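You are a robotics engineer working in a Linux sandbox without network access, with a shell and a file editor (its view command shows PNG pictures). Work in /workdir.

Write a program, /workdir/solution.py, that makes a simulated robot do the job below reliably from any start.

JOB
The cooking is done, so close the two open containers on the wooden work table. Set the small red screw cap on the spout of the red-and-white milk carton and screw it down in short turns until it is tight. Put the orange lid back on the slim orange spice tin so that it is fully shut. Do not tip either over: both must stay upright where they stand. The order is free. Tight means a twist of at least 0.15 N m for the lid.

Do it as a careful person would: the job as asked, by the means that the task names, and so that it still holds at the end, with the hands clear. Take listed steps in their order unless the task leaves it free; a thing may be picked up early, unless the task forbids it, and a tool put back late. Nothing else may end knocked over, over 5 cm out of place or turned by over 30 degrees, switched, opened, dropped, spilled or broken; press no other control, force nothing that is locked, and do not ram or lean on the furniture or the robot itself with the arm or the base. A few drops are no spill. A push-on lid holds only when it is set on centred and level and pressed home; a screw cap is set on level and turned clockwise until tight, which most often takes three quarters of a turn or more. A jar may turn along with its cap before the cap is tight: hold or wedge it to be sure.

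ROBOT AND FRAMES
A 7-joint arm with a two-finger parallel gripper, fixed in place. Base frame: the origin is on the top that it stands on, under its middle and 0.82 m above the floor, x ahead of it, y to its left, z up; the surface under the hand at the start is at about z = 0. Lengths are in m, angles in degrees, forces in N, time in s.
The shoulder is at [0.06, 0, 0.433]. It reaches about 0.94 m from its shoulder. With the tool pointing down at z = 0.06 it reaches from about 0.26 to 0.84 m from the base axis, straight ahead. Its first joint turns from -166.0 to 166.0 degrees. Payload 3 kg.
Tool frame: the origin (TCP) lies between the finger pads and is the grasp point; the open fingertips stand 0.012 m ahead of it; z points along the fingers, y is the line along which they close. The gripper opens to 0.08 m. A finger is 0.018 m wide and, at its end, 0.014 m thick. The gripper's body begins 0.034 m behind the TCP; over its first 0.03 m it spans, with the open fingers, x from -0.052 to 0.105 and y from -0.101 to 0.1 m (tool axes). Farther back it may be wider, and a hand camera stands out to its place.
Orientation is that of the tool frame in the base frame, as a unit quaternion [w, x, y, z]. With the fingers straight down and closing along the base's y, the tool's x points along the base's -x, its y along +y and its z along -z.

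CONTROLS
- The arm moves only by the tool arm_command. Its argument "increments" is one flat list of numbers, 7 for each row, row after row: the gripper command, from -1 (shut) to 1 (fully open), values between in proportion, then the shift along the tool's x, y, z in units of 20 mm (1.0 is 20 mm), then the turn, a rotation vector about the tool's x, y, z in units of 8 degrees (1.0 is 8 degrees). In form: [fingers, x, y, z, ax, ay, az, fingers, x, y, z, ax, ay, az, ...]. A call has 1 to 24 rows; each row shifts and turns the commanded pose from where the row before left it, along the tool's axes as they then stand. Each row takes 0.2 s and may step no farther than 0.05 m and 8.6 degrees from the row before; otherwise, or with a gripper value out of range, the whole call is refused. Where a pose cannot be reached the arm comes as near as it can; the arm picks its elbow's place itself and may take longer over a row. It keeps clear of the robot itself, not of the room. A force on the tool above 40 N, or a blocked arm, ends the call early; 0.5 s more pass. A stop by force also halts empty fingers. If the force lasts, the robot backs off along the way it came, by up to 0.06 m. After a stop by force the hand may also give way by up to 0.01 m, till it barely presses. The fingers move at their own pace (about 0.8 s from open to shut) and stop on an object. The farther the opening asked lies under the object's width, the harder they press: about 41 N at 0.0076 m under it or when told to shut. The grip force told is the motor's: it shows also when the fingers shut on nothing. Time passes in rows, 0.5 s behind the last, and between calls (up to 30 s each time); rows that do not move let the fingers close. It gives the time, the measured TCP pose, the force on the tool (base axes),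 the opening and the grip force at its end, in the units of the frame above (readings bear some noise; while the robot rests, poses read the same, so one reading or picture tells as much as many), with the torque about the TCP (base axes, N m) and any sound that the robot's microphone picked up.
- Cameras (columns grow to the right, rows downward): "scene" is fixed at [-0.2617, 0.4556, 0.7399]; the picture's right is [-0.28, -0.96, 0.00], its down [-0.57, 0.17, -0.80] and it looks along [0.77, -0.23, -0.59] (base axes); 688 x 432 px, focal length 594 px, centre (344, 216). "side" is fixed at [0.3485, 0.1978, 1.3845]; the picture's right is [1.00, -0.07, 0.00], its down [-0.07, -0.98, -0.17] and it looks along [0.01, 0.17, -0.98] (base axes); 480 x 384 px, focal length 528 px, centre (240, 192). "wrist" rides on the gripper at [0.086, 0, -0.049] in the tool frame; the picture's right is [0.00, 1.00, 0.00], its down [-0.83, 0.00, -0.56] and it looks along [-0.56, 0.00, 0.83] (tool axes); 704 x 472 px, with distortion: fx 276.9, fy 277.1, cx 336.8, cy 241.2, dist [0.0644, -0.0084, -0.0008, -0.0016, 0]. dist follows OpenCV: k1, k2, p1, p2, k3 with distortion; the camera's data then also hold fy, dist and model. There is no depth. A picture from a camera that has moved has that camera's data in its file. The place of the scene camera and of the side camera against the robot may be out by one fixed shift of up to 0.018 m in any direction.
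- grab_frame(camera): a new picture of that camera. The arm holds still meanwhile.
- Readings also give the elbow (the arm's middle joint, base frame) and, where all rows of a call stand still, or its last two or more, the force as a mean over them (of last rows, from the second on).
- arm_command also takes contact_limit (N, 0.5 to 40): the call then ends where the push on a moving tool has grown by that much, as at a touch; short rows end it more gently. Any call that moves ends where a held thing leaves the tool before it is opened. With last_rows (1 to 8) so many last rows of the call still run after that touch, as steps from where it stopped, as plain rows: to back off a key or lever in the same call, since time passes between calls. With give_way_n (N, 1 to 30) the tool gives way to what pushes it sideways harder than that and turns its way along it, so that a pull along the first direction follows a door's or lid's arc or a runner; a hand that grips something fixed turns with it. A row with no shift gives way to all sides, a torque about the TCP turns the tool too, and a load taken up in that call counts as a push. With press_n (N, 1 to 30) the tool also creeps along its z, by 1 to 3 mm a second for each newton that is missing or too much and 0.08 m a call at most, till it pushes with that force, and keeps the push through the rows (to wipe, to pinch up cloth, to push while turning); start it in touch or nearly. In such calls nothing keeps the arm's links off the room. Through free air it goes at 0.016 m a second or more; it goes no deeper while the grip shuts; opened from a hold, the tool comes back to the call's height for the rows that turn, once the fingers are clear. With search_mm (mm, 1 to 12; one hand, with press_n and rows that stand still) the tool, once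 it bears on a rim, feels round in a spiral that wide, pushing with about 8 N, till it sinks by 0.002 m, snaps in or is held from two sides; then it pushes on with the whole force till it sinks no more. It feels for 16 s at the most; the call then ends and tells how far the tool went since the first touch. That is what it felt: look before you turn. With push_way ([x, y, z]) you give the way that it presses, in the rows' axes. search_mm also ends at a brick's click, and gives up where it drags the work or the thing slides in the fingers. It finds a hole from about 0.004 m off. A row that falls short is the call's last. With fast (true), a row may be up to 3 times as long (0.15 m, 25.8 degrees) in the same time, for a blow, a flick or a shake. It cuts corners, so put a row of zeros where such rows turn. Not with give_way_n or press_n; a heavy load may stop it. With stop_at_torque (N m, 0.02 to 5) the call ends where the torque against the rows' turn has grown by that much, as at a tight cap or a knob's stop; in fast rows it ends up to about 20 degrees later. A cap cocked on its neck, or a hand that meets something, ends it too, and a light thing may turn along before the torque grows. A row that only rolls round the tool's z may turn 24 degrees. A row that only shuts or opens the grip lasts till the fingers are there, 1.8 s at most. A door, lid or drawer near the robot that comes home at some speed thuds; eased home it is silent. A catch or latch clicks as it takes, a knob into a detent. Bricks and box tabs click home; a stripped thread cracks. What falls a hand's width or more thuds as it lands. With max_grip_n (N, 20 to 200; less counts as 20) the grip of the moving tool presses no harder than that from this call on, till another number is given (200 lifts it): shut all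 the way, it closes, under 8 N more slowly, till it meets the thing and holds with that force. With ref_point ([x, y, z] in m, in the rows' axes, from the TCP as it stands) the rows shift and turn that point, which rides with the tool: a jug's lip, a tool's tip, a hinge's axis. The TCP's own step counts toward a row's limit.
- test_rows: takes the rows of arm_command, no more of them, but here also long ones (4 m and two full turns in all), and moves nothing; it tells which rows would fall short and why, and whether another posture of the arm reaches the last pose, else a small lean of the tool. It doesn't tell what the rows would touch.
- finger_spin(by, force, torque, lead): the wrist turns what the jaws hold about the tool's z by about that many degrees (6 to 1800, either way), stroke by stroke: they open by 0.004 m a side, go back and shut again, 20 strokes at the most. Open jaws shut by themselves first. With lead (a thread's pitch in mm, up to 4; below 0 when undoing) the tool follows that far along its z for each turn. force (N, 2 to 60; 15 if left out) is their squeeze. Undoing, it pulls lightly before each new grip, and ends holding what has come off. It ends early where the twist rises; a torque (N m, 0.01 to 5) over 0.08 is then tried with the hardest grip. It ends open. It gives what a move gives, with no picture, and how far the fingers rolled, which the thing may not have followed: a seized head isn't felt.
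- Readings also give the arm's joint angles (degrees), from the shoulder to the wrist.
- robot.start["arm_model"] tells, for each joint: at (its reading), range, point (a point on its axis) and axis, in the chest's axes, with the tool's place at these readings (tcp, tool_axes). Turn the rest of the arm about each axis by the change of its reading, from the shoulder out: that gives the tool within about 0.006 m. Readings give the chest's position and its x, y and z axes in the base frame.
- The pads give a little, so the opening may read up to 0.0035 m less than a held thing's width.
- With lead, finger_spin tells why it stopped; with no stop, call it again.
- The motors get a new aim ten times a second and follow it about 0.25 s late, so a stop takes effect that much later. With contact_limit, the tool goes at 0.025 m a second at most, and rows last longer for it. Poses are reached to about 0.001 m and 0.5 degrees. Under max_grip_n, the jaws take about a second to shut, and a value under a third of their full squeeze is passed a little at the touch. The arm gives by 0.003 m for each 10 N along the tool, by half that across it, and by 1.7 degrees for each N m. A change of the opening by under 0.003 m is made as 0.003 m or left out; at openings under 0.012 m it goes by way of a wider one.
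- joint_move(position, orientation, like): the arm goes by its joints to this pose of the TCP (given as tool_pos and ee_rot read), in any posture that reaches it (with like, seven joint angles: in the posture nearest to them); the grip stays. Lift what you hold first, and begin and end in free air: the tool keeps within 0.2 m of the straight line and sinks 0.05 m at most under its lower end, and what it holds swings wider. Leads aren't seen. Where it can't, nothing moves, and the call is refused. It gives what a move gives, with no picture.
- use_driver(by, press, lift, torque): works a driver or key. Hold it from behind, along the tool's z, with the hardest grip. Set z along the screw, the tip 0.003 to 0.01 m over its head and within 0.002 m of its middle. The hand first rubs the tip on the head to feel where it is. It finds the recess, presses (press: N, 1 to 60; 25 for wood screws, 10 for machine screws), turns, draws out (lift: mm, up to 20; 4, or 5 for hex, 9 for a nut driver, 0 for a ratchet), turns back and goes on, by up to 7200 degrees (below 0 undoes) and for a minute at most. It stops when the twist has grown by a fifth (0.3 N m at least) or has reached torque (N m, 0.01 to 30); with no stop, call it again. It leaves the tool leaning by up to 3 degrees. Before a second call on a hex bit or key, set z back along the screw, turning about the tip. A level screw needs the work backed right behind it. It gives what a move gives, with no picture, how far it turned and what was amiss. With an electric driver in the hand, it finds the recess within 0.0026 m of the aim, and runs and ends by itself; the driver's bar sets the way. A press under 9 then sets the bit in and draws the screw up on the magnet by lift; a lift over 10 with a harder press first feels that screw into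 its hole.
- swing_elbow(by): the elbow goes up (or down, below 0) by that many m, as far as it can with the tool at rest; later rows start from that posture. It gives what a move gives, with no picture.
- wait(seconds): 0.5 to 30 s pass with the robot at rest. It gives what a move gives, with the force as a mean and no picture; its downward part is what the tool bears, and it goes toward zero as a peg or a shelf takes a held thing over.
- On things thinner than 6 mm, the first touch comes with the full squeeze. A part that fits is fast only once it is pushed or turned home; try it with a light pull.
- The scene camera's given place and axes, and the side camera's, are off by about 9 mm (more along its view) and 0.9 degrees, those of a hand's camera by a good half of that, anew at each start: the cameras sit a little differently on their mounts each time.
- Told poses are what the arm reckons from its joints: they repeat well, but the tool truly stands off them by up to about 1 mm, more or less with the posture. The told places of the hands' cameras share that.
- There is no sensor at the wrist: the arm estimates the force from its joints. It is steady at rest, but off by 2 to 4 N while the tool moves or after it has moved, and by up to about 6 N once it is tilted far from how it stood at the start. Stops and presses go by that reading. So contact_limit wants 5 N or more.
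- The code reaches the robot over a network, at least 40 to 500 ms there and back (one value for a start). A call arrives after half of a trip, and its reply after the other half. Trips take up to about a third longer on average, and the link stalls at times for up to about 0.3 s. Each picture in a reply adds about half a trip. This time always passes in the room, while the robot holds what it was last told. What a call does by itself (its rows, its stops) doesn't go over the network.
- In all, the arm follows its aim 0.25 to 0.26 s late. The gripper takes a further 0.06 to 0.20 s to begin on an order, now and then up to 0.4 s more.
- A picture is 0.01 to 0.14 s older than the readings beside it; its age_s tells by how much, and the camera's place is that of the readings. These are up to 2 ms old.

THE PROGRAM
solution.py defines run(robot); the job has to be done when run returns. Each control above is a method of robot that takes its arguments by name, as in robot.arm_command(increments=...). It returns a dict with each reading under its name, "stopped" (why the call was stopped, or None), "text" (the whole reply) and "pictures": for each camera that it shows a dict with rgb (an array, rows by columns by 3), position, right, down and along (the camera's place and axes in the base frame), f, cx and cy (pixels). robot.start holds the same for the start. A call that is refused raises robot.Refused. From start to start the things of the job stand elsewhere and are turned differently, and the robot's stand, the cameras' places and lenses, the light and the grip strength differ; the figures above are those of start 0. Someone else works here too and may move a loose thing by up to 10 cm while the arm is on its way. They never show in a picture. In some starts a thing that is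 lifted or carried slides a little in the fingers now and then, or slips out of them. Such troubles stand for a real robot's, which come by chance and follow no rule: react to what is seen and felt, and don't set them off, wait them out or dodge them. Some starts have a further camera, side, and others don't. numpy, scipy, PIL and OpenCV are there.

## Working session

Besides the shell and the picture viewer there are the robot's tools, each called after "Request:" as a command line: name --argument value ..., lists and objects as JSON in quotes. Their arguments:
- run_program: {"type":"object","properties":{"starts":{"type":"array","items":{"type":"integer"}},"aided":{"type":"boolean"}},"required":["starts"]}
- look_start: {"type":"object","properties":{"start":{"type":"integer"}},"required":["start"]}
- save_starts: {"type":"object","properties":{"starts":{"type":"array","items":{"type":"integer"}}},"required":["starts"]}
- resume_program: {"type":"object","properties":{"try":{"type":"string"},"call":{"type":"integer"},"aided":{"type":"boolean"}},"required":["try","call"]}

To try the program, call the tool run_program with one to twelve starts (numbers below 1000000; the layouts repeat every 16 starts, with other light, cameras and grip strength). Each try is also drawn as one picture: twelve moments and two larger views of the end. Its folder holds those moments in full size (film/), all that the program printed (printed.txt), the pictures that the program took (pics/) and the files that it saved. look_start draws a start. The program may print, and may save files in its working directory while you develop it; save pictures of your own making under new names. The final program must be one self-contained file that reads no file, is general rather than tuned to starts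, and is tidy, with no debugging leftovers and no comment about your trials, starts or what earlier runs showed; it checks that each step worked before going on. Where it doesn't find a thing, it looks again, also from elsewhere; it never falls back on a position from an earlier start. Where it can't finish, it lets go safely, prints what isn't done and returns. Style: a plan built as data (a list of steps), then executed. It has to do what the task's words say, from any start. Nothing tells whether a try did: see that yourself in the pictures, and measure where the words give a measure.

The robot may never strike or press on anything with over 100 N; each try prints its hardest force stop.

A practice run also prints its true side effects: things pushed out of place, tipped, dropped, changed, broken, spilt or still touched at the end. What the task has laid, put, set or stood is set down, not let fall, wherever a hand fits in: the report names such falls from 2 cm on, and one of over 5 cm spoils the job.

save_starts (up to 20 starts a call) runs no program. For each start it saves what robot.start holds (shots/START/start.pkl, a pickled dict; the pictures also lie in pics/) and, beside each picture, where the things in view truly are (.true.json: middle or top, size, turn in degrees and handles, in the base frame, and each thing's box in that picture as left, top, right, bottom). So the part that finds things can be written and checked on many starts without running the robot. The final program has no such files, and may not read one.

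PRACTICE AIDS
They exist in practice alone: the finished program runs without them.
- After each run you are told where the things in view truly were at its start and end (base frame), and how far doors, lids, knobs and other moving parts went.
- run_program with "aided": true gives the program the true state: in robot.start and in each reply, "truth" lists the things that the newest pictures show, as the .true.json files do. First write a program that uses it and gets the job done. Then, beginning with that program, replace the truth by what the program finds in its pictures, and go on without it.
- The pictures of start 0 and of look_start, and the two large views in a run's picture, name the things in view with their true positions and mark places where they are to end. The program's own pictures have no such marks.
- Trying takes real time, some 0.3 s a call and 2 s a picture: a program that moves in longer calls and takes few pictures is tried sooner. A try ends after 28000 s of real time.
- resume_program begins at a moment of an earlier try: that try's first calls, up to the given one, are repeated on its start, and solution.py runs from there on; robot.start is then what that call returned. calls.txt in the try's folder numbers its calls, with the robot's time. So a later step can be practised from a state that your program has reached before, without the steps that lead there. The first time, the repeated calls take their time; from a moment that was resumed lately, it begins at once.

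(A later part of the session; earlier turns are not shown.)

```bash
cd /workdir && cat src/30_fit.py src/40_room.py
```

```text
# ---------------------------------------------------------------- measuring

@dataclass
class Edges:
    """Points of a part's outline (in its own axes), and where a picture shows them."""
    view: View
    points: np.ndarray
    pixels: np.ndarray
    normals: np.ndarray
    sought: int

    def misfit(self, foot, axes=np.eye(3), mount=None):
        """How far outside of the seen edge each point lies, in pixels."""
        shown = self.view.project(foot + self.points @ axes.T, mount)
        return np.sum((shown - self.pixels) * self.normals, 1)

    def agreement(self, foot, axes=np.eye(3)):
        return np.sum(np.abs(self.misfit(foot, axes)) < 0.8) / self.sought


def outline(view, circles, foot, axes):
    """The points of the circles that lie on their common outline, with outward normals."""
    points = np.vstack([ring(90, radius, z) for radius, z in circles])
    pixels = view.project(foot + points @ axes.T)
    tangents = view.project(foot + (points + 0.01 * np.cross(UP, points)) @ axes.T) - pixels
    normals = unit(tangents[:, ::-1] * [1, -1])
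    hull = cv2.convexHull(pixels.astype(np.float32), returnPoints=False)[:, 0]
    normals *= np.sign(np.sum(normals * (pixels - pixels[hull].mean(0)), 1))[:, None]
    return points[hull], pixels[hull], normals[hull]


def trace(view, image, colour, points, pixels, normals, reach):
    """Seek, along each normal, the border of a patch of this colour (for steel: a bright line)."""
    steps = np.arange(-reach - 3.0, reach + 3.01, 0.25)
    profile = sample(image, pixels[:, None] + steps[None, :, None] * normals[:, None])

    def shifted(by):
        return profile[:, 12 + by:len(steps) - 12 + by]

    if colour == "steel":
        middle, sides = shifted(0)[..., 2], np.stack([shifted(-10)[..., 2], shifted(10)[..., 2]])
        strength = (middle - sides.mean(0)) * ramp(middle - sides.max(0), 0.0, 4.0) / 4
    else:
        weights = {"red": (1.0, 0.0), "pale": (-1.0, 0.0), "orange": (1.0, 0.5)}[colour]
        wide, narrow = (np.tensordot(weights, np.subtract(tints(shifted(k)), tints(shifted(-k))), 1) for k in (8, 3))
        strength = (np.linalg.norm(shifted(3) - shifted(-3), axis=2) * ramp(wide, 0.04, 0.14)
                    * ramp(narrow / np.maximum(wide, 0.04), 0.1, 0.3))
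    best = np.clip(strength.argmax(1), 1, strength.shape[1] - 2)
    before, peak, after = (strength[np.arange(len(best)), best + k] for k in (-1, 0, 1))
    found = (peak > 2.5) & (peak >= np.maximum(before, after)) & view.inside(pixels, reach + 3)
    offset = steps[12 + best] + 0.125 * (after - before) / np.maximum(2 * peak - before - after, 1e-6)
    return Edges(view, points[found], (pixels + offset[:, None] * normals)[found], normals[found], len(points))


def adjust(misfit, start, expected, spread, tolerance, rounds=5):
    """Robust least squares on misfits in pixels, with each number held near what is expected."""
    numbers = np.array(start, float)
    for _ in range(rounds):
        now = misfit(numbers)
        slopes = np.stack([(misfit(numbers + 0.01 * step) - now) / 0.01 for step in np.diag(spread)], 1)
        weighted = slopes.T / (1 + (now / tolerance) ** 2)
        pull = weighted @ now + (numbers - expected) / spread
        numbers = numbers - spread * np.linalg.solve(weighted @ slopes + np.eye(len(numbers)), pull)
    return numbers


def fit_outline(view, circles, colour, placing, start, spread, reaches=(6, 4, 2, 2)):
    """Adjust the numbers that `placing` turns into (foot, axes) till the outline fits the picture."""
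    image, numbers = view.smooth(0.7), np.array(start, float)
    for reach in reaches:
        edges = trace(view, image, colour, *outline(view, circles, *placing(numbers)), reach)
        if len(edges.points) < 15:
            return numbers, edges, 0.0
        numbers = adjust(lambda v: edges.misfit(*placing(v)), numbers, start, np.array(spread), 0.3 * reach)
    return numbers, edges, edges.agreement(*placing(numbers))


def measure(view, kind, foot, height_spread=0.001):
    """Fit an upright thing near this foot; gives its foot, its edges and the share of them that agree."""
    shape = SHAPES[kind]
    return fit_outline(view, shape.circles, shape.colour, lambda v: (v, np.eye(3)), foot, (0.01, 0.01, height_spread))


def calibrate(mount, sightings):
    """Fit the camera's mount together with the feet of things seen from several sides.

    `sightings` is a list of (foot, edges in each picture); gives the mount and the feet.
    """
    def misfit(v):
        return np.concatenate([edges.misfit(v[6 + 3 * i:9 + 3 * i], mount=v[:6])
                               for i, (_, seen) in enumerate(sightings) for edges in seen])

    feet = np.array([foot for foot, _ in sightings])
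    expected = np.r_[np.zeros(6), (feet * [1, 1, 0]).ravel()]
    spread = np.r_[[0.004] * 3, [0.008] * 3, [0.02, 0.02, 0.0005] * len(feet)]
    numbers = np.r_[mount, feet.ravel()]
    for tolerance in (8.0, 2.0, 0.6):
        numbers = adjust(misfit, numbers, expected, spread, tolerance, rounds=3)
    return numbers[:6], numbers[6:].reshape(-1, 3)


def carton_heading(view, foot, near=None):
    """Fit the square of the carton's red top; gives its turn (of four alike) and the agreement."""
    half = SHAPES["carton"].radius
    quarters = [turn("z", 90 * i) for i in range(4)]

    def around(points):
        return np.vstack([np.asarray(points) @ q.T for q in quarters])

    if near is None:
        red, headings = colour_maps(view)["red"], np.arange(0.0, 90.0, 2.0)
        corners = around([(half - a, half - b, CARTON_TOP) for a, b in ((0.003, 0.003), (0.003, 0.01), (0.01, 0.003))])
        beyond = around([(half + 0.004, y, CARTON_TOP) for y in np.linspace(-0.025, 0.025, 5)])
        shares = [sample(red, view.project(np.array([foot + p @ turn("z", h).T for h in headings]))).mean(1)
                  for p in (corners, beyond)]
        near = headings[np.argmax(shares[0] - shares[1])]
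    points = around([(half, y, CARTON_TOP) for y in np.linspace(-0.031, 0.031, 24)])
    along = around([(0.0, 0.001, 0.0)] * 24)
    image, start = view.smooth(0.7), np.r_[foot, near]
    numbers = start
    for reach in (10, 5, 3):
        axes = turn("z", numbers[3])
        pixels = view.project(numbers[:3] + points @ axes.T)
        normals = unit((view.project(numbers[:3] + (points + along) @ axes.T) - pixels)[:, ::-1] * [1, -1])
        normals *= np.sign(np.sum(normals * (pixels - pixels.mean(0)), 1))[:, None]
        edges = trace(view, image, "red", points, pixels, normals, reach)
        numbers = adjust(lambda v: edges.misfit(v[:3], turn("z", v[3])), numbers, start,
                         np.array([0.001, 0.001, 0.0005, 10.0]), 0.4 * reach)
    return numbers[3], np.sum(np.abs(edges.misfit(numbers[:3], turn("z", numbers[3]))) < 1.5) / len(points)


def relief(views):
    """Points that stand above the table, from pictures taken side by side (plane-sweep stereo)."""
    first, images = views[0], [view.smooth(0.8) for view in views]
    height, width = first.rgb.shape[:2]
    grid = np.stack(np.meshgrid(np.arange(0, width, 2), np.arange(0, height, 2)), -1)
    own, place, rays = images[0][::2, ::2], first.camera()[0], first.rays(grid.reshape(-1, 2))
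    rays = (rays / -np.minimum(rays[:, 2:], -0.05)).reshape(*own.shape)
    drops = 1 / np.linspace(1 / (place[2] + 0.02), 1 / (place[2] - 0.21), 80)
    costs = np.empty((len(drops), *own.shape[:2]), np.float32)
    for i, drop in enumerate(drops):
        points = (place + drop * rays).astype(np.float32)
        differences = [np.abs(sample(image, view.project(points)) - own).sum(2)
                       for view, image in zip(views[1:], images[1:])]
        costs[i] = cv2.blur(np.mean(differences, 0), (5, 5))
    best, least = costs.argmin(0), costs.min(0)
    rival = np.where(np.abs(np.arange(len(drops))[:, None, None] - best) > 3, costs, np.inf).min(0)
    points = place + drops[best][..., None] * rays
    sure = (rival > 1.5 * least + 2.0) & (points[..., 2] > 0.018) & (best < len(drops) - 1)
    points = points[sure]
    if len(points):
        points = points[cKDTree(points).query_ball_point(points, 0.008, return_length=True) >= 8]
    return points


# ---------------------------------------------------------------- the arm's build, and room for it

def tool_axes(yaw, lean):
    """Fingers down, turned by yaw; a lean above 0 dips the camera's side of the hand."""
    return turn("z", yaw) @ np.diag([-1.0, 1.0, -1.0]) @ turn("y", -lean)


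def yaw_and_lean(axes, near_yaw):
    yaw = np.degrees(np.arctan2(-axes[0, 1], axes[1, 1]))
    return near_yaw + wrap(yaw - near_yaw, 360), np.degrees(np.arcsin(-axes[2, 0]))


def block(xs, ys, zs):
    """Points on the faces of a box."""
    ticks = [np.linspace(low, high, 2 + int((high - low) / 0.008)) for low, high in (xs, ys, zs)]
    points = np.stack(np.meshgrid(*ticks), -1).reshape(-1, 3)
    return points[np.any((points == points.min(0)) | (points == points.max(0)), axis=1)]


HAND = np.vstack([block((-0.022, 0.022), (-0.101, 0.101), (-0.060, -0.034)),     # body, lower part
                  block((-0.032, 0.032), (-0.104, 0.104), (-0.125, -0.060)),     # body, upper part
                  block((-0.052, -0.030), (-0.017, 0.017), (-0.081, -0.044)),    # box on its back
                  block((0.030, 0.080), (-0.007, 0.007), (-0.097, -0.065)),      # camera's stalk
                  block((0.075, 0.108), (-0.016, 0.016), (-0.081, -0.044)),      # camera
                  block((-0.045, 0.045), (-0.045, 0.090), (-0.160, -0.108))])    # last link


def hand_points(pose, opening):
    half = opening / 2
    fingers = [block((-0.010, 0.010), sides, (-0.034, 0.012)) for sides in ((half, half + 0.022), (-half - 0.022, -half))]
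    return pose[:3] + np.vstack([HAND, *fingers]) @ tool_axes(*pose[3:]).T


class Build:
    """The arm's kinematics, and balls that cover its wrist and forearm."""

    def __init__(self, reading):
        model = reading["arm_model"]
        chest, chest_axes = np.array(reading["chest position"]), np.array(reading["chest axes"])
        self.rest, self.range = np.array(model["at"]), np.array(model["range"]) + [1.0, -1.0]
        self.pivots = chest + np.array(model["point"]) @ chest_axes
        self.axes = unit(np.array(model["axis"]) @ chest_axes)
        self.tcp = chest + np.array(model["tcp"]) @ chest_axes
        self.tool = (np.array(model["tool_axes"]) @ chest_axes).T
        wrist, (forearm, side, roll) = self.pivots[5], self.axes[4:]
        neck = self.tcp + roll * np.dot(wrist - self.tcp, roll)
        self.balls = [(4, wrist + a * forearm + b * side, radius) for a, b, radius in (
            (0.0, 0.0, 0.056), (0.0, 0.04, 0.056), (0.0, 0.08, 0.054), (-0.06, 0.085, 0.045),
            (-0.12, 0.07, 0.045), (-0.18, 0.04, 0.055), (-0.24, 0.0, 0.065))]
        self.balls += [(5, neck + a * roll, 0.052) for a in (-0.04, 0.0, 0.04)] + [(5, (wrist + neck) / 2, 0.056)]

    def links(self, joints):
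        """How each link is turned and shifted from where it was at the model's readings."""
        turns = Rotation.from_rotvec(self.axes * (joints - self.rest)[:, None], degrees=True).as_matrix()
        axes, shift, frames = np.eye(3), np.zeros(3), []
        for own, pivot in zip(turns, self.pivots):
            axes, shift = axes @ own, shift + axes @ (pivot - own @ pivot)
            frames.append((axes, shift))
        return frames

    def follow(self, joints, poses):
        """The joints after the tool has gone through these poses, or None if it cannot."""
        joints = np.array(joints, float)
        for pose in poses:
            goal = tool_axes(*pose[3:])
            for _ in range(12):
                frames = self.links(joints)
                tcp = frames[-1][0] @ self.tcp + frames[-1][1]
                error = np.r_[pose[:3] - tcp, Rotation.from_matrix(goal @ (frames[-1][0] @ self.tool).T).as_rotvec()]
                if np.linalg.norm(error) < 0.002:
                    break
                spins = np.array([axes @ axis for (axes, _), axis in zip(frames, self.axes)])
                arms = tcp - np.array([axes @ pivot + shift for (axes, shift), pivot in zip(frames, self.pivots)])
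                slopes = np.c_[np.cross(spins, arms), spins].T
                for _ in range(2):
                    step = np.degrees(slopes.T @ np.linalg.solve(slopes @ slopes.T + 1e-4 * np.eye(6), error))
                    slopes[:, (joints + step < self.range[:, 0]) | (joints + step > self.range[:, 1])] = 0
                joints = joints + np.clip(step, -12, 12)
            else:
                return None
        return joints

    def ball_places(self, joints):
        frames = self.links(joints)
        return (np.array([frames[link][0] @ centre + frames[link][1] for link, centre, _ in self.balls]),
                np.array([radius for _, _, radius in self.balls]))


def line(start, goal, step=0.04, angle=8.0):
    """Poses from start (left out) to goal, no farther apart than step and angle."""
    start, goal = np.asarray(start, float), np.asarray(goal, float)
    count = max(1, np.ceil(np.linalg.norm((goal - start)[:3]) / step), np.ceil(np.linalg.norm((goal - start)[3:]) / angle))
    return np.linspace(start, goal, int(count) + 1)[1:]


@dataclass
class Table:
    """What is known to stand on the table."""
    feet: dict = field(default_factory=dict)
    heading: float = 0.0            # the carton's turn
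    clutter: np.ndarray = field(default_factory=lambda: np.empty((0, 3)))
    columns: cKDTree = None

    def gap_to(self, kind, points):
        shape, offset = SHAPES[kind], points - self.feet[kind] * [1, 1, 0]
        if kind == "carton":
            level = np.linalg.norm(np.maximum(np.abs(offset @ turn("z", self.heading))[:, :2] - shape.radius - 0.002, 0), axis=1)
        else:
            level = np.maximum(np.linalg.norm(offset[:, :2], axis=1) - shape.radius, 0)
        return np.hypot(level, np.maximum(offset[:, 2] - shape.height, 0))

    def add_clutter(self, points):
        """Keep these points, but for those on the job's own things, as columns that reach down to the table."""
        for kind in self.feet:
            points = points[self.gap_to(kind, points) > 0.015]
        self.clutter = np.unique(np.round(np.vstack([self.clutter, points]) / 0.004), axis=0) * 0.004
        stacked = np.vstack([(self.clutter - depth * UP)[self.clutter[:, 2] > depth] for depth in np.arange(0, 0.22, 0.008)])
        self.columns = cKDTree(np.unique(np.round(stacked / 0.004), axis=0) * 0.004) if len(stacked) else None

    def gap(self, points, besides=()):
        """Each point's distance from the nearest thing, up to 0.12."""
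        gaps = [np.full(len(points), 0.12)] + [self.gap_to(kind, points) for kind in self.feet if kind not in besides]
        if self.columns is not None:
            gaps.append(self.columns.query(points, distance_upper_bound=0.12)[0])
        return np.min(gaps, 0)
```

```bash
cd /workdir && cat dev/base2.py; cat dev/e8.py; cat tile.py; cat info.py
```

```text
import numpy as np, pickle, json
from scipy.spatial.transform import Rotation as Rot
np.set_printoptions(precision=4,suppress=True,linewidth=160)
def down(yaw,lean=0.0):
    return Rot.from_euler('z',yaw,degrees=True).as_matrix()@np.diag([-1.,1,-1])@Rot.from_euler('y',-lean,degrees=True).as_matrix()
class B:
    def __init__(s,robot,g=1.0):
        s.r=robot; s.g=g; s.log=[]; s.truth={}; s.note(robot.start)
        if 'tool_pos' not in robot.start: s.note(robot.wait(seconds=0.5))
        s.sync()
    def sync(s):
        s.p=np.array(s.last['tool_pos']); q=s.last['ee_rot']; s.R=Rot.from_quat([q[1],q[2],q[3],q[0]]).as_matrix()
        y=np.degrees(np.arctan2(-s.R[1,0],-s.R[0,0])); j=s.last['joint angles']; y0=j[0]+j[2]-j[6]
        s.yaw=y+360*np.round((y0-y)/360); s.lean=np.degrees(np.arcsin(-s.R[2,0]))
    def note(s,rep,tag=''):
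        if 'tool_pos' in rep: s.last=rep
        for t in rep.get('truth',[]) or []: s.truth[t['name']]=t
        s.log.append((tag,rep,getattr(s,'p',None),getattr(s,'R',None)))
        return rep
    def go(s,p,yaw=None,lean=None,tag='',step=0.04,ang=8.0,**k):
        yaw=s.yaw if yaw is None else yaw; lean=s.lean if lean is None else lean
        a=np.r_[s.p,s.yaw,s.lean]; b=np.r_[p,yaw,lean]
        n=int(max(1,np.ceil(np.linalg.norm(b[:3]-a[:3])/step),np.ceil(np.linalg.norm(b[3:]-a[3:])/ang)))
        rows=[]
        for i in range(1,n+1):
            w=a+(b-a)*i/n; R=down(w[3],w[4])
            rows.append([s.g,*(s.R.T@(w[:3]-s.p)/0.02),*(Rot.from_matrix(s.R.T@R).as_rotvec(degrees=True)/8)])
            s.p,s.R=w[:3],R
        s.yaw,s.lean=yaw,lean
        for i in range(0,n,24):
            rep=s.cmd(rows[i:i+24],tag,**k)
            if rep['stopped']: s.sync(); break
        return rep
    def cmd(s,rows,tag='',**k):
        rep=s.note(s.r.arm_command(increments=[float(x) for r in rows for x in r],**k),tag)
        if tag or rep['stopped']: s.show(tag,rep)
        return rep
    def show(s,tag,rep):
        print(tag,'t',rep['t'],'p',rep['tool_pos'],'F',rep.get('mean force',rep['wrist_force']),'T',rep['torque'],'w',rep['gripper_width'],rep['gripper_force'],(rep['stopped'] or '')[:50],rep.get('heard',''))
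    def grip(s,g,**k):
        s.g=g; return s.cmd([[g,0,0,0,0,0,0]],'grip',**k)
    def pic(s,tag='',cam='wrist'):
        return s.note(s.r.grab_frame(camera=cam),tag)
    def save(s,name='log.pkl'):
        pickle.dump(s.log,open(name,'wb'))
def run(robot):
    a=B(robot,g=-1)
    def T():
        r=a.pic('t'); l,m=a.truth['lid'],a.truth['milk carton']; w=r['pictures']['wrist']
        C=np.array([w['right'],w['down'],w['along']]); R=C.T@np.array([[0.0, 1.0, 0.0], [-0.8269, 0.0, -0.5623], [-0.5623, 0.0, 0.8269]])
        a.R=down(np.degrees(np.arctan2(-R[1,0],-R[0,0])))
        print('      lid',l['centre'],l['yaw'],l['tilt'],'milk',m['centre'],m['yaw'],m['tilt'],'rel',(l['yaw']-m['yaw']+90)%360-90,'tcp',w['position']-R@[0.086,0,-0.049],'z',R[:2,2]*57)
    still=[[-1,0,0,0,0,0,0]]
    r=a.grip(-1); F0=np.array(r['mean force']); T()
    tot=np.zeros(3)
    def null(f):
        nonlocal tot
        r=a.cmd(still*4,'press',press_n=f)
        for i in range(4):
            F=np.array(r['wrist_force'])-F0; F[2]=0
            if np.linalg.norm(F)<1.2: break
            d=F*0.0003; tot=tot+d; e=a.R.T@d/0.02
            r=a.cmd([[-1,e[0],e[1],0,0,0,0]]+still*2,'null %s'%(tot*1000),press_n=f)
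    null(6); T()
    a.cmd([[-1,0,0,0,0,0,1]]*18,'turn',press_n=6); T()
    for f in (6,10,15,20,30):
        null(f); T()
        for i in range(3 if f==6 else 2):
            a.cmd([[-1,0,0,0,0,0,0.5]]*2,'turn %d'%f,press_n=f); T()
    a.save()
import sys,cv2,numpy as np
# tile.py out cols scale x0,y0,x1,y1|all files...
out,cols,sc,box=sys.argv[1],int(sys.argv[2]),float(sys.argv[3]),sys.argv[4]
ims=[]
for f in sys.argv[5:]:
    im=cv2.imread(f)
    if box!='all':
        x0,y0,x1,y1=map(int,box.split(',')); im=im[y0:y1,x0:x1]
    im=cv2.resize(im,None,fx=sc,fy=sc,interpolation=cv2.INTER_CUBIC if sc>1 else cv2.INTER_AREA)
    if ims: im=cv2.resize(im,ims[0].shape[1::-1])
    cv2.putText(im,f.split('/')[-1][:12],(3,14),0,0.5,(0,255,0),1)
    ims.append(im)
while len(ims)%cols: ims.append(ims[0]*0)
cv2.imwrite(out,np.vstack([np.hstack(ims[i:i+cols]) for i in range(0,len(ims),cols)]))
import pickle,json,sys,glob
import numpy as np
for s in map(int,sys.argv[1:]):
    d=pickle.load(open(f'shots/{s}/start.pkl','rb'))
    T={}
    seen={}
    for f in sorted(glob.glob(f'shots/{s}/pics/*.true.json')):
        for t in json.load(open(f))['things']:
            T[t['name']]=t; seen.setdefault(t['name'],[]).append(f.split('_')[-1][:2])
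    print(s,d['tool_pos'],d['ee_rot'],d['joint angles'],{c:(np.round(p['position'],2).tolist(),p['f'],p['rgb'].shape[:2]) for c,p in d['pictures'].items()})
    for n in ['milk carton','lid','cinnamon tin','cinnamon tin lid']:
        t=T.get(n)
        print('    ',n,t and (t['centre'],t['size'],t['yaw'],seen[n]))
    print('    others',[n for n in T if n not in ['milk carton','lid','cinnamon tin','cinnamon tin lid']])
```

```bash
cd /workdir && python info.py 0 1 2 3 4 5 6 7 8 9 10 11 12 13 14 15; cat dev/t_spot.py; cat mont.py
```

```text
0 [0.4818, 0.2195, 0.3653] [0.0, 0.0, 1.0, 0.0] [24.1, -7.5, 3.3, 137.6, 0.6, 49.8, 27.0] {'scene': ([-0.26, 0.46, 0.74], 593.5, (432, 688)), 'wrist': ([0.4, 0.22, 0.41], 276.9, (472, 704)), 'side': ([0.35, 0.2, 1.38], 527.5, (384, 480))}
     milk carton ([0.311, 0.219, 0.099], [0.069, 0.069, 0.198], -156.0, ['sc', 'si', 'wr'])
     lid ([0.375, 0.262, 0.006], [0.027, 0.027, 0.011], 135.0, ['sc', 'si', 'wr'])
     cinnamon tin ([0.445, 0.582, 0.054], [0.04, 0.04, 0.107], -165.0, ['sc', 'si', 'wr'])
     cinnamon tin lid ([0.453, 0.481, 0.007], [0.05, 0.05, 0.014], 135.0, ['sc', 'si', 'wr'])
    others ['glazed bowl', 'green-banded coffee cup', 'coffee mill wheel', 'unshelled almond', 'chocolate box', 'almond basket']
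1 [0.2715, 0.4818, 0.3868] [0.0, 0.0, 1.0, 0.0] [65.6, -0.9, 0.7, 126.4, 0.0, 54.4, 66.2] {'scene': ([-0.19, 0.59, 0.82], 593.5, (432, 688)), 'wrist': ([0.19, 0.48, 0.44], 276.9, (472, 704)), 'side': ([0.21, 0.39, 1.39], 527.5, (384, 480))}
     milk carton ([0.229, 0.286, 0.099], [0.069, 0.069, 0.198], 59.0, ['sc', 'si', 'wr'])
     lid None
     cinnamon tin ([0.535, 0.547, 0.054], [0.04, 0.04, 0.107], -53.0, ['sc', 'si', 'wr'])
     cinnamon tin lid ([0.453, 0.481, 0.007], [0.05, 0.05, 0.014], 135.0, ['sc', 'si', 'wr'])
    others []
2 [0.4313, 0.2231, 0.3437] [0.001, 0.001, 1.0, 0.001] [28.8, -12.5, 2.2, 146.8, 0.7, 45.7, 30.5] {'scene': ([-0.15, 0.69, 0.63], 593.5, (432, 688)), 'wrist': ([0.35, 0.22, 0.39], 276.9, (472, 704)), 'side': ([0.54, 0.31, 0.99], 527.5, (384, 480))}
     milk carton ([0.506, 0.337, 0.099], [0.069, 0.069, 0.198], -120.0, ['sc', 'si', 'wr'])
     lid ([0.375, 0.262, 0.006], [0.027, 0.027, 0.011], 135.0, ['sc', 'si', 'wr'])
     cinnamon tin ([0.619, 0.479, 0.054], [0.04, 0.04, 0.107], 134.0, ['sc', 'si', 'wr'])
     cinnamon tin lid ([0.453, 0.481, 0.007], [0.05, 0.05, 0.014], 135.0, ['sc', 'si', 'wr'])
    others ['glazed bowl', 'green-banded coffee cup', 'unshelled almond', 'almond basket', 'coffee mill wheel']
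3 [0.1945, 0.3665, 0.4273] [0.0, -0.001, 1.0, 0.0] [68.6, -27.4, 1.2, 146.9, 0.6, 60.6, 69.2] {'scene': ([0.53, 0.34, 0.98], 483.4, (432, 688)), 'wrist': ([0.11, 0.37, 0.48], 276.9, (472, 704)), 'side': ([0.44, 0.99, 0.52], 527.5, (384, 480))}
     milk carton ([0.583, 0.389, 0.099], [0.069, 0.069, 0.198], 117.0, ['sc', 'si', 'wr'])
     lid None
     cinnamon tin ([0.498, 0.348, 0.054], [0.04, 0.04, 0.107], -32.0, ['sc', 'si', 'wr'])
     cinnamon tin lid None
    others []
4 [0.0574, 0.4936, 0.4387] [0.0, 0.0, 1.0, 0.0] [59.4, -10.9, 29.6, 128.2, 6.1, 61.5, 85.6] {'scene': ([-0.38, 0.27, 0.77], 593.5, (432, 688)), 'wrist': ([-0.03, 0.49, 0.49], 276.9, (472, 704)), 'side': ([0.25, 0.28, 1.36], 527.5, (384, 480))}
     milk carton ([0.188, 0.256, 0.099], [0.069, 0.069, 0.198], -81.0, ['sc', 'si', 'wr'])
     lid None
     cinnamon tin ([0.298, 0.387, 0.054], [0.04, 0.04, 0.107], 115.0, ['sc', 'si', 'wr'])
     cinnamon tin lid None
    others []
5 [0.44, 0.239, 0.3765] [0.0, 0.0, 1.0, 0.0] [30.2, -12.9, 2.0, 141.6, 0.6, 51.3, 31.8] {'scene': ([-0.13, 0.68, 0.81], 593.5, (432, 688)), 'wrist': ([0.35, 0.24, 0.43], 276.9, (472, 704)), 'side': ([0.41, 0.57, 1.01], 440.7, (384, 480))}
     milk carton ([0.197, 0.322, 0.099], [0.069, 0.069, 0.198], -152.0, ['sc', 'si', 'wr'])
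     lid ([0.375, 0.262, 0.006], [0.027, 0.027, 0.011], 135.0, ['sc', 'si', 'wr'])
     cinnamon tin ([0.602, 0.488, 0.054], [0.04, 0.04, 0.107], -18.0, ['sc', 'si', 'wr'])
     cinnamon tin lid ([0.453, 0.481, 0.007], [0.05, 0.05, 0.014], 135.0, ['sc', 'si', 'wr'])
    others ['glazed bowl', 'green-banded coffee cup', 'unshelled almond', 'coffee mill wheel', 'almond basket', 'chocolate box']
6 [0.3507, 0.293, 0.3783] [0.0, -0.001, 1.0, 0.0] [43.9, -19.5, 1.3, 147.8, 0.5, 51.7, 44.7] {'scene': ([0.02, -0.4, 0.79], 593.5, (432, 688)), 'wrist': ([0.26, 0.29, 0.43], 276.9, (472, 704)), 'side': ([0.27, -0.06, 1.43], 527.5, (384, 480))}
     milk carton ([0.316, -0.052, 0.099], [0.069, 0.069, 0.198], -6.0, ['sc', 'si', 'wr'])
     lid None
     cinnamon tin ([0.787, 0.086, 0.054], [0.04, 0.04, 0.107], 102.0, ['sc', 'si', 'wr'])
     cinnamon tin lid None
    others []
7 [0.23, 0.4666, 0.4095] [0.0, 0.0, 1.0, 0.0] [66.5, -7.3, 3.4, 130.4, 0.5, 56.9, 69.6] {'scene': ([0.82, 0.55, 0.87], 400.4, (432, 688)), 'wrist': ([0.14, 0.47, 0.46], 276.9, (472, 704)), 'side': ([0.35, 0.79, 1.33], 527.5, (384, 480))}
     milk carton ([0.311, 0.223, 0.099], [0.069, 0.069, 0.198], 123.0, ['sc', 'si', 'wr'])
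     lid None
     cinnamon tin ([0.635, 0.47, 0.054], [0.04, 0.04, 0.107], -17.0, ['sc', 'si', 'wr'])
     cinnamon tin lid None
    others []
8 [0.2366, 0.4211, 0.3374] [0.0, 0.0, 1.0, -0.001] [64.4, -7.8, 2.9, 142.8, 0.6, 45.1, 66.9] {'scene': ([0.72, 0.52, 0.9], 394.7, (432, 688)), 'wrist': ([0.15, 0.42, 0.39], 276.9, (472, 704)), 'side': ([0.17, 0.28, 1.03], 516.2, (384, 480))}
     milk carton ([0.211, 0.299, 0.099], [0.069, 0.069, 0.198], -161.0, ['sc', 'si', 'wr'])
     lid ([0.375, 0.262, 0.006], [0.027, 0.027, 0.011], 135.0, ['sc', 'si', 'wr'])
     cinnamon tin ([0.535, 0.544, 0.054], [0.04, 0.04, 0.107], 160.0, ['sc', 'si', 'wr'])
     cinnamon tin lid ([0.453, 0.481, 0.007], [0.05, 0.05, 0.014], 135.0, ['sc', 'si', 'wr'])
    others []
9 [0.2623, 0.4401, 0.3935] [0.001, 0.0, 1.0, 0.001] [62.5, -8.3, 2.7, 134.1, 0.4, 54.1, 65.0] {'scene': ([0.23, -0.24, 0.77], 593.5, (432, 688)), 'wrist': ([0.18, 0.44, 0.44], 276.9, (472, 704)), 'side': ([0.35, 0.29, 0.99], 459.8, (384, 480))}
     milk carton ([0.421, 0.284, 0.099], [0.069, 0.069, 0.198], 86.0, ['sc', 'si', 'wr'])
     lid ([0.339, 0.226, 0.006], [0.027, 0.027, 0.011], 135.0, ['sc', 'si', 'wr'])
     cinnamon tin ([0.53, 0.348, 0.054], [0.04, 0.04, 0.107], 157.0, ['sc', 'si', 'wr'])
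     cinnamon tin lid ([0.417, 0.445, 0.007], [0.05, 0.05, 0.014], 135.0, ['sc', 'si', 'wr'])
    others []
10 [0.4783, 0.0798, 0.3349] [-0.001, 0.0, 1.0, 0.0] [8.7, -12.8, 2.2, 148.5, 0.7, 44.4, 10.2] {'scene': ([0.23, -0.48, 0.56], 285.9, (432, 688)), 'wrist': ([0.39, 0.08, 0.38], 276.9, (472, 704)), 'side': ([0.35, 0.28, 1.05], 322.1, (384, 480))}
     milk carton ([0.334, 0.202, 0.099], [0.069, 0.069, 0.198], 4.0, ['sc', 'si', 'wr'])
     lid ([0.41, 0.297, 0.006], [0.027, 0.027, 0.011], 135.0, ['sc', 'si', 'wr'])
     cinnamon tin ([0.615, 0.515, 0.054], [0.04, 0.04, 0.107], -111.0, ['sc', 'si', 'wr'])
     cinnamon tin lid None
    others ['coffee mill wheel', 'unshelled almond', 'glazed bowl', 'almond basket', 'green-banded coffee cup']
11 [0.381, 0.1501, 0.371] [0.0, 0.0, 1.0, 0.0] [24.1, -30.3, 1.0, 157.9, 0.6, 52.4, 24.6] {'scene': ([-0.9, 0.61, 0.94], 593.5, (432, 688)), 'wrist': ([0.29, 0.15, 0.42], 276.9, (472, 704)), 'side': ([0.41, 0.42, 0.96], 487.0, (384, 480))}
     milk carton ([0.385, 0.484, 0.099], [0.069, 0.069, 0.198], -102.0, ['sc', 'si', 'wr'])
     lid ([0.41, 0.297, 0.006], [0.027, 0.027, 0.011], 135.0, ['sc', 'si', 'wr'])
     cinnamon tin ([0.467, 0.427, 0.054], [0.04, 0.04, 0.107], 126.0, ['sc', 'si', 'wr'])
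     cinnamon tin lid None
    others ['unshelled almond', 'glazed bowl', 'almond basket', 'coffee mill wheel', 'small clay dish']
12 [0.4359, 0.2148, 0.3579] [0.001, 0.001, 1.0, 0.001] [27.9, -14.1, 1.9, 145.9, 0.7, 48.0, 29.3] {'scene': ([-0.15, 0.57, 0.76], 593.5, (432, 688)), 'wrist': ([0.35, 0.21, 0.41], 276.9, (472, 704)), 'side': ([0.38, 0.51, 1.37], 527.5, (384, 480))}
     milk carton ([0.372, 0.416, 0.099], [0.069, 0.069, 0.198], 138.0, ['sc', 'si', 'wr'])
     lid ([0.41, 0.297, 0.006], [0.027, 0.027, 0.011], 135.0, ['sc', 'si', 'wr'])
     cinnamon tin ([0.504, 0.651, 0.054], [0.04, 0.04, 0.107], -52.0, ['sc', 'si', 'wr'])
     cinnamon tin lid None
    others ['glazed bowl', 'unshelled almond', 'green-banded coffee cup', 'almond basket', 'coffee mill wheel']
13 [0.4772, 0.1434, 0.4057] [0.001, -0.001, 1.0, 0.0] [17.1, -16.7, 1.8, 140.7, 0.6, 55.9, 18.5] {'scene': ([-0.21, 0.43, 0.65], 593.5, (432, 688)), 'wrist': ([0.39, 0.14, 0.45], 276.9, (472, 704)), 'side': ([0.3, 0.43, 0.96], 527.5, (384, 480))}
     milk carton ([0.314, 0.373, 0.099], [0.069, 0.069, 0.198], -85.0, ['sc', 'si', 'wr'])
     lid ([0.41, 0.297, 0.006], [0.027, 0.027, 0.011], 135.0, ['sc', 'si', 'wr'])
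     cinnamon tin ([0.458, 0.432, 0.054], [0.04, 0.04, 0.107], 161.0, ['sc', 'si', 'wr'])
     cinnamon tin lid None
    others ['coffee mill wheel', 'glazed bowl', 'unshelled almond', 'almond basket', 'green-banded coffee cup']
14 [0.5594, -0.0164, 0.4025] [0.0, 0.001, 1.0, 0.0] [-1.5, -6.3, -0.4, 130.4, 0.0, 55.9, -1.8] {'scene': ([0.31, 0.72, 0.9], 430.1, (432, 688)), 'wrist': ([0.47, -0.02, 0.45], 276.9, (472, 704)), 'side': ([0.75, 0.48, 1.37], 527.5, (384, 480))}
     milk carton ([0.561, 0.489, 0.099], [0.069, 0.069, 0.198], 49.0, ['sc', 'si', 'wr'])
     lid None
     cinnamon tin ([0.531, 0.595, 0.054], [0.04, 0.04, 0.107], 88.0, ['sc', 'si', 'wr'])
     cinnamon tin lid None
    others ['coffee mill wheel', 'almond cracker lever', 'right balance pan', 'unshelled almond', 'glazed bowl', 'almond basket']
15 [0.1044, 0.3689, 0.397] [-0.001, 0.001, 1.0, -0.001] [76.9, -29.1, 6.0, 152.8, 3.6, 56.3, 80.3] {'scene': ([0.29, -0.4, 0.48], 593.5, (432, 688)), 'wrist': ([0.02, 0.37, 0.45], 276.9, (472, 704)), 'side': ([0.32, 0.3, 1.05], 339.1, (384, 480))}
     milk carton ([0.317, 0.233, 0.099], [0.069, 0.069, 0.198], -46.0, ['sc', 'si', 'wr'])
     lid None
     cinnamon tin ([0.587, 0.511, 0.054], [0.04, 0.04, 0.107], -31.0, ['sc', 'si', 'wr'])
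     cinnamon tin lid None
    others []
import sys,os,pickle,time; sys.path.insert(0,'dev')
exec(open('src/10_head.py').read()+open('src/20_view.py').read())
from stats import truth
N={'carton':'milk carton','tin':'cinnamon tin','cap':'lid','lid':'cinnamon tin lid'}
CAP={0:(.375,.262),9:(.339,.226),10:(.41,.297)}
grp={0:0,1:0,2:0,3:0,4:0,5:0,8:0,15:0,7:10,9:9,10:10,11:10,12:10,13:10,14:10}
t0=time.time(); bad=0
for s in sorted(map(int,os.listdir('shots'))):
    d=pickle.load(open(f'shots/{s}/start.pkl','rb')); T=truth(s); out=[]
    for k,n in N.items():
        if n in T: t=T[n]['centre']
        elif s%16 in grp: t=np.array(CAP[grp[s%16]])+([0,0] if k=='cap' else [.078,.219])
        else: t=[.393,-.037] if k=='cap' else [.603,.063]
        c=[(sc,f,cam) for cam,p in d['pictures'].items() for sc,f in spot(View(p),k)]
        good={cam:max([sc for sc,f,cc in c if cc==cam and apart(f,t)<0.045]+[0]) for cam in d['pictures']}
        fal=max([(sc,cam,np.round(f[:2],2).tolist()) for sc,f,cam in c if apart(f,t)>=0.045]+[(0,'',0)])
        flag=fal[0]>max(good.values())-0.1
        out.append('%s %s f%.1f%s'%(k,'/'.join('%.1f'%g for g in good.values()),fal[0],'!!'+str(fal[1:]) if flag else ''))
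    if s<32 or '!!' in ''.join(out): print(s,' | '.join(out))
print(time.time()-t0)
import pickle,sys,cv2,numpy as np
cam=sys.argv[1]; out=sys.argv[2]
ims=[]
for s in map(int,sys.argv[3:]):
    d=pickle.load(open(f'shots/{s}/start.pkl','rb'))
    if cam not in d['pictures']: continue
    im=d['pictures'][cam]['rgb'][:,:,::-1].copy()
    im=cv2.resize(im,(688,432))
    cv2.putText(im,str(s),(5,25),0,0.8,(0,255,0),2)
    ims.append(im)
while len(ims)%2: ims.append(ims[0]*0)
cv2.imwrite(out,np.vstack([np.hstack(ims[i:i+2]) for i in range(0,len(ims),2)]))
```

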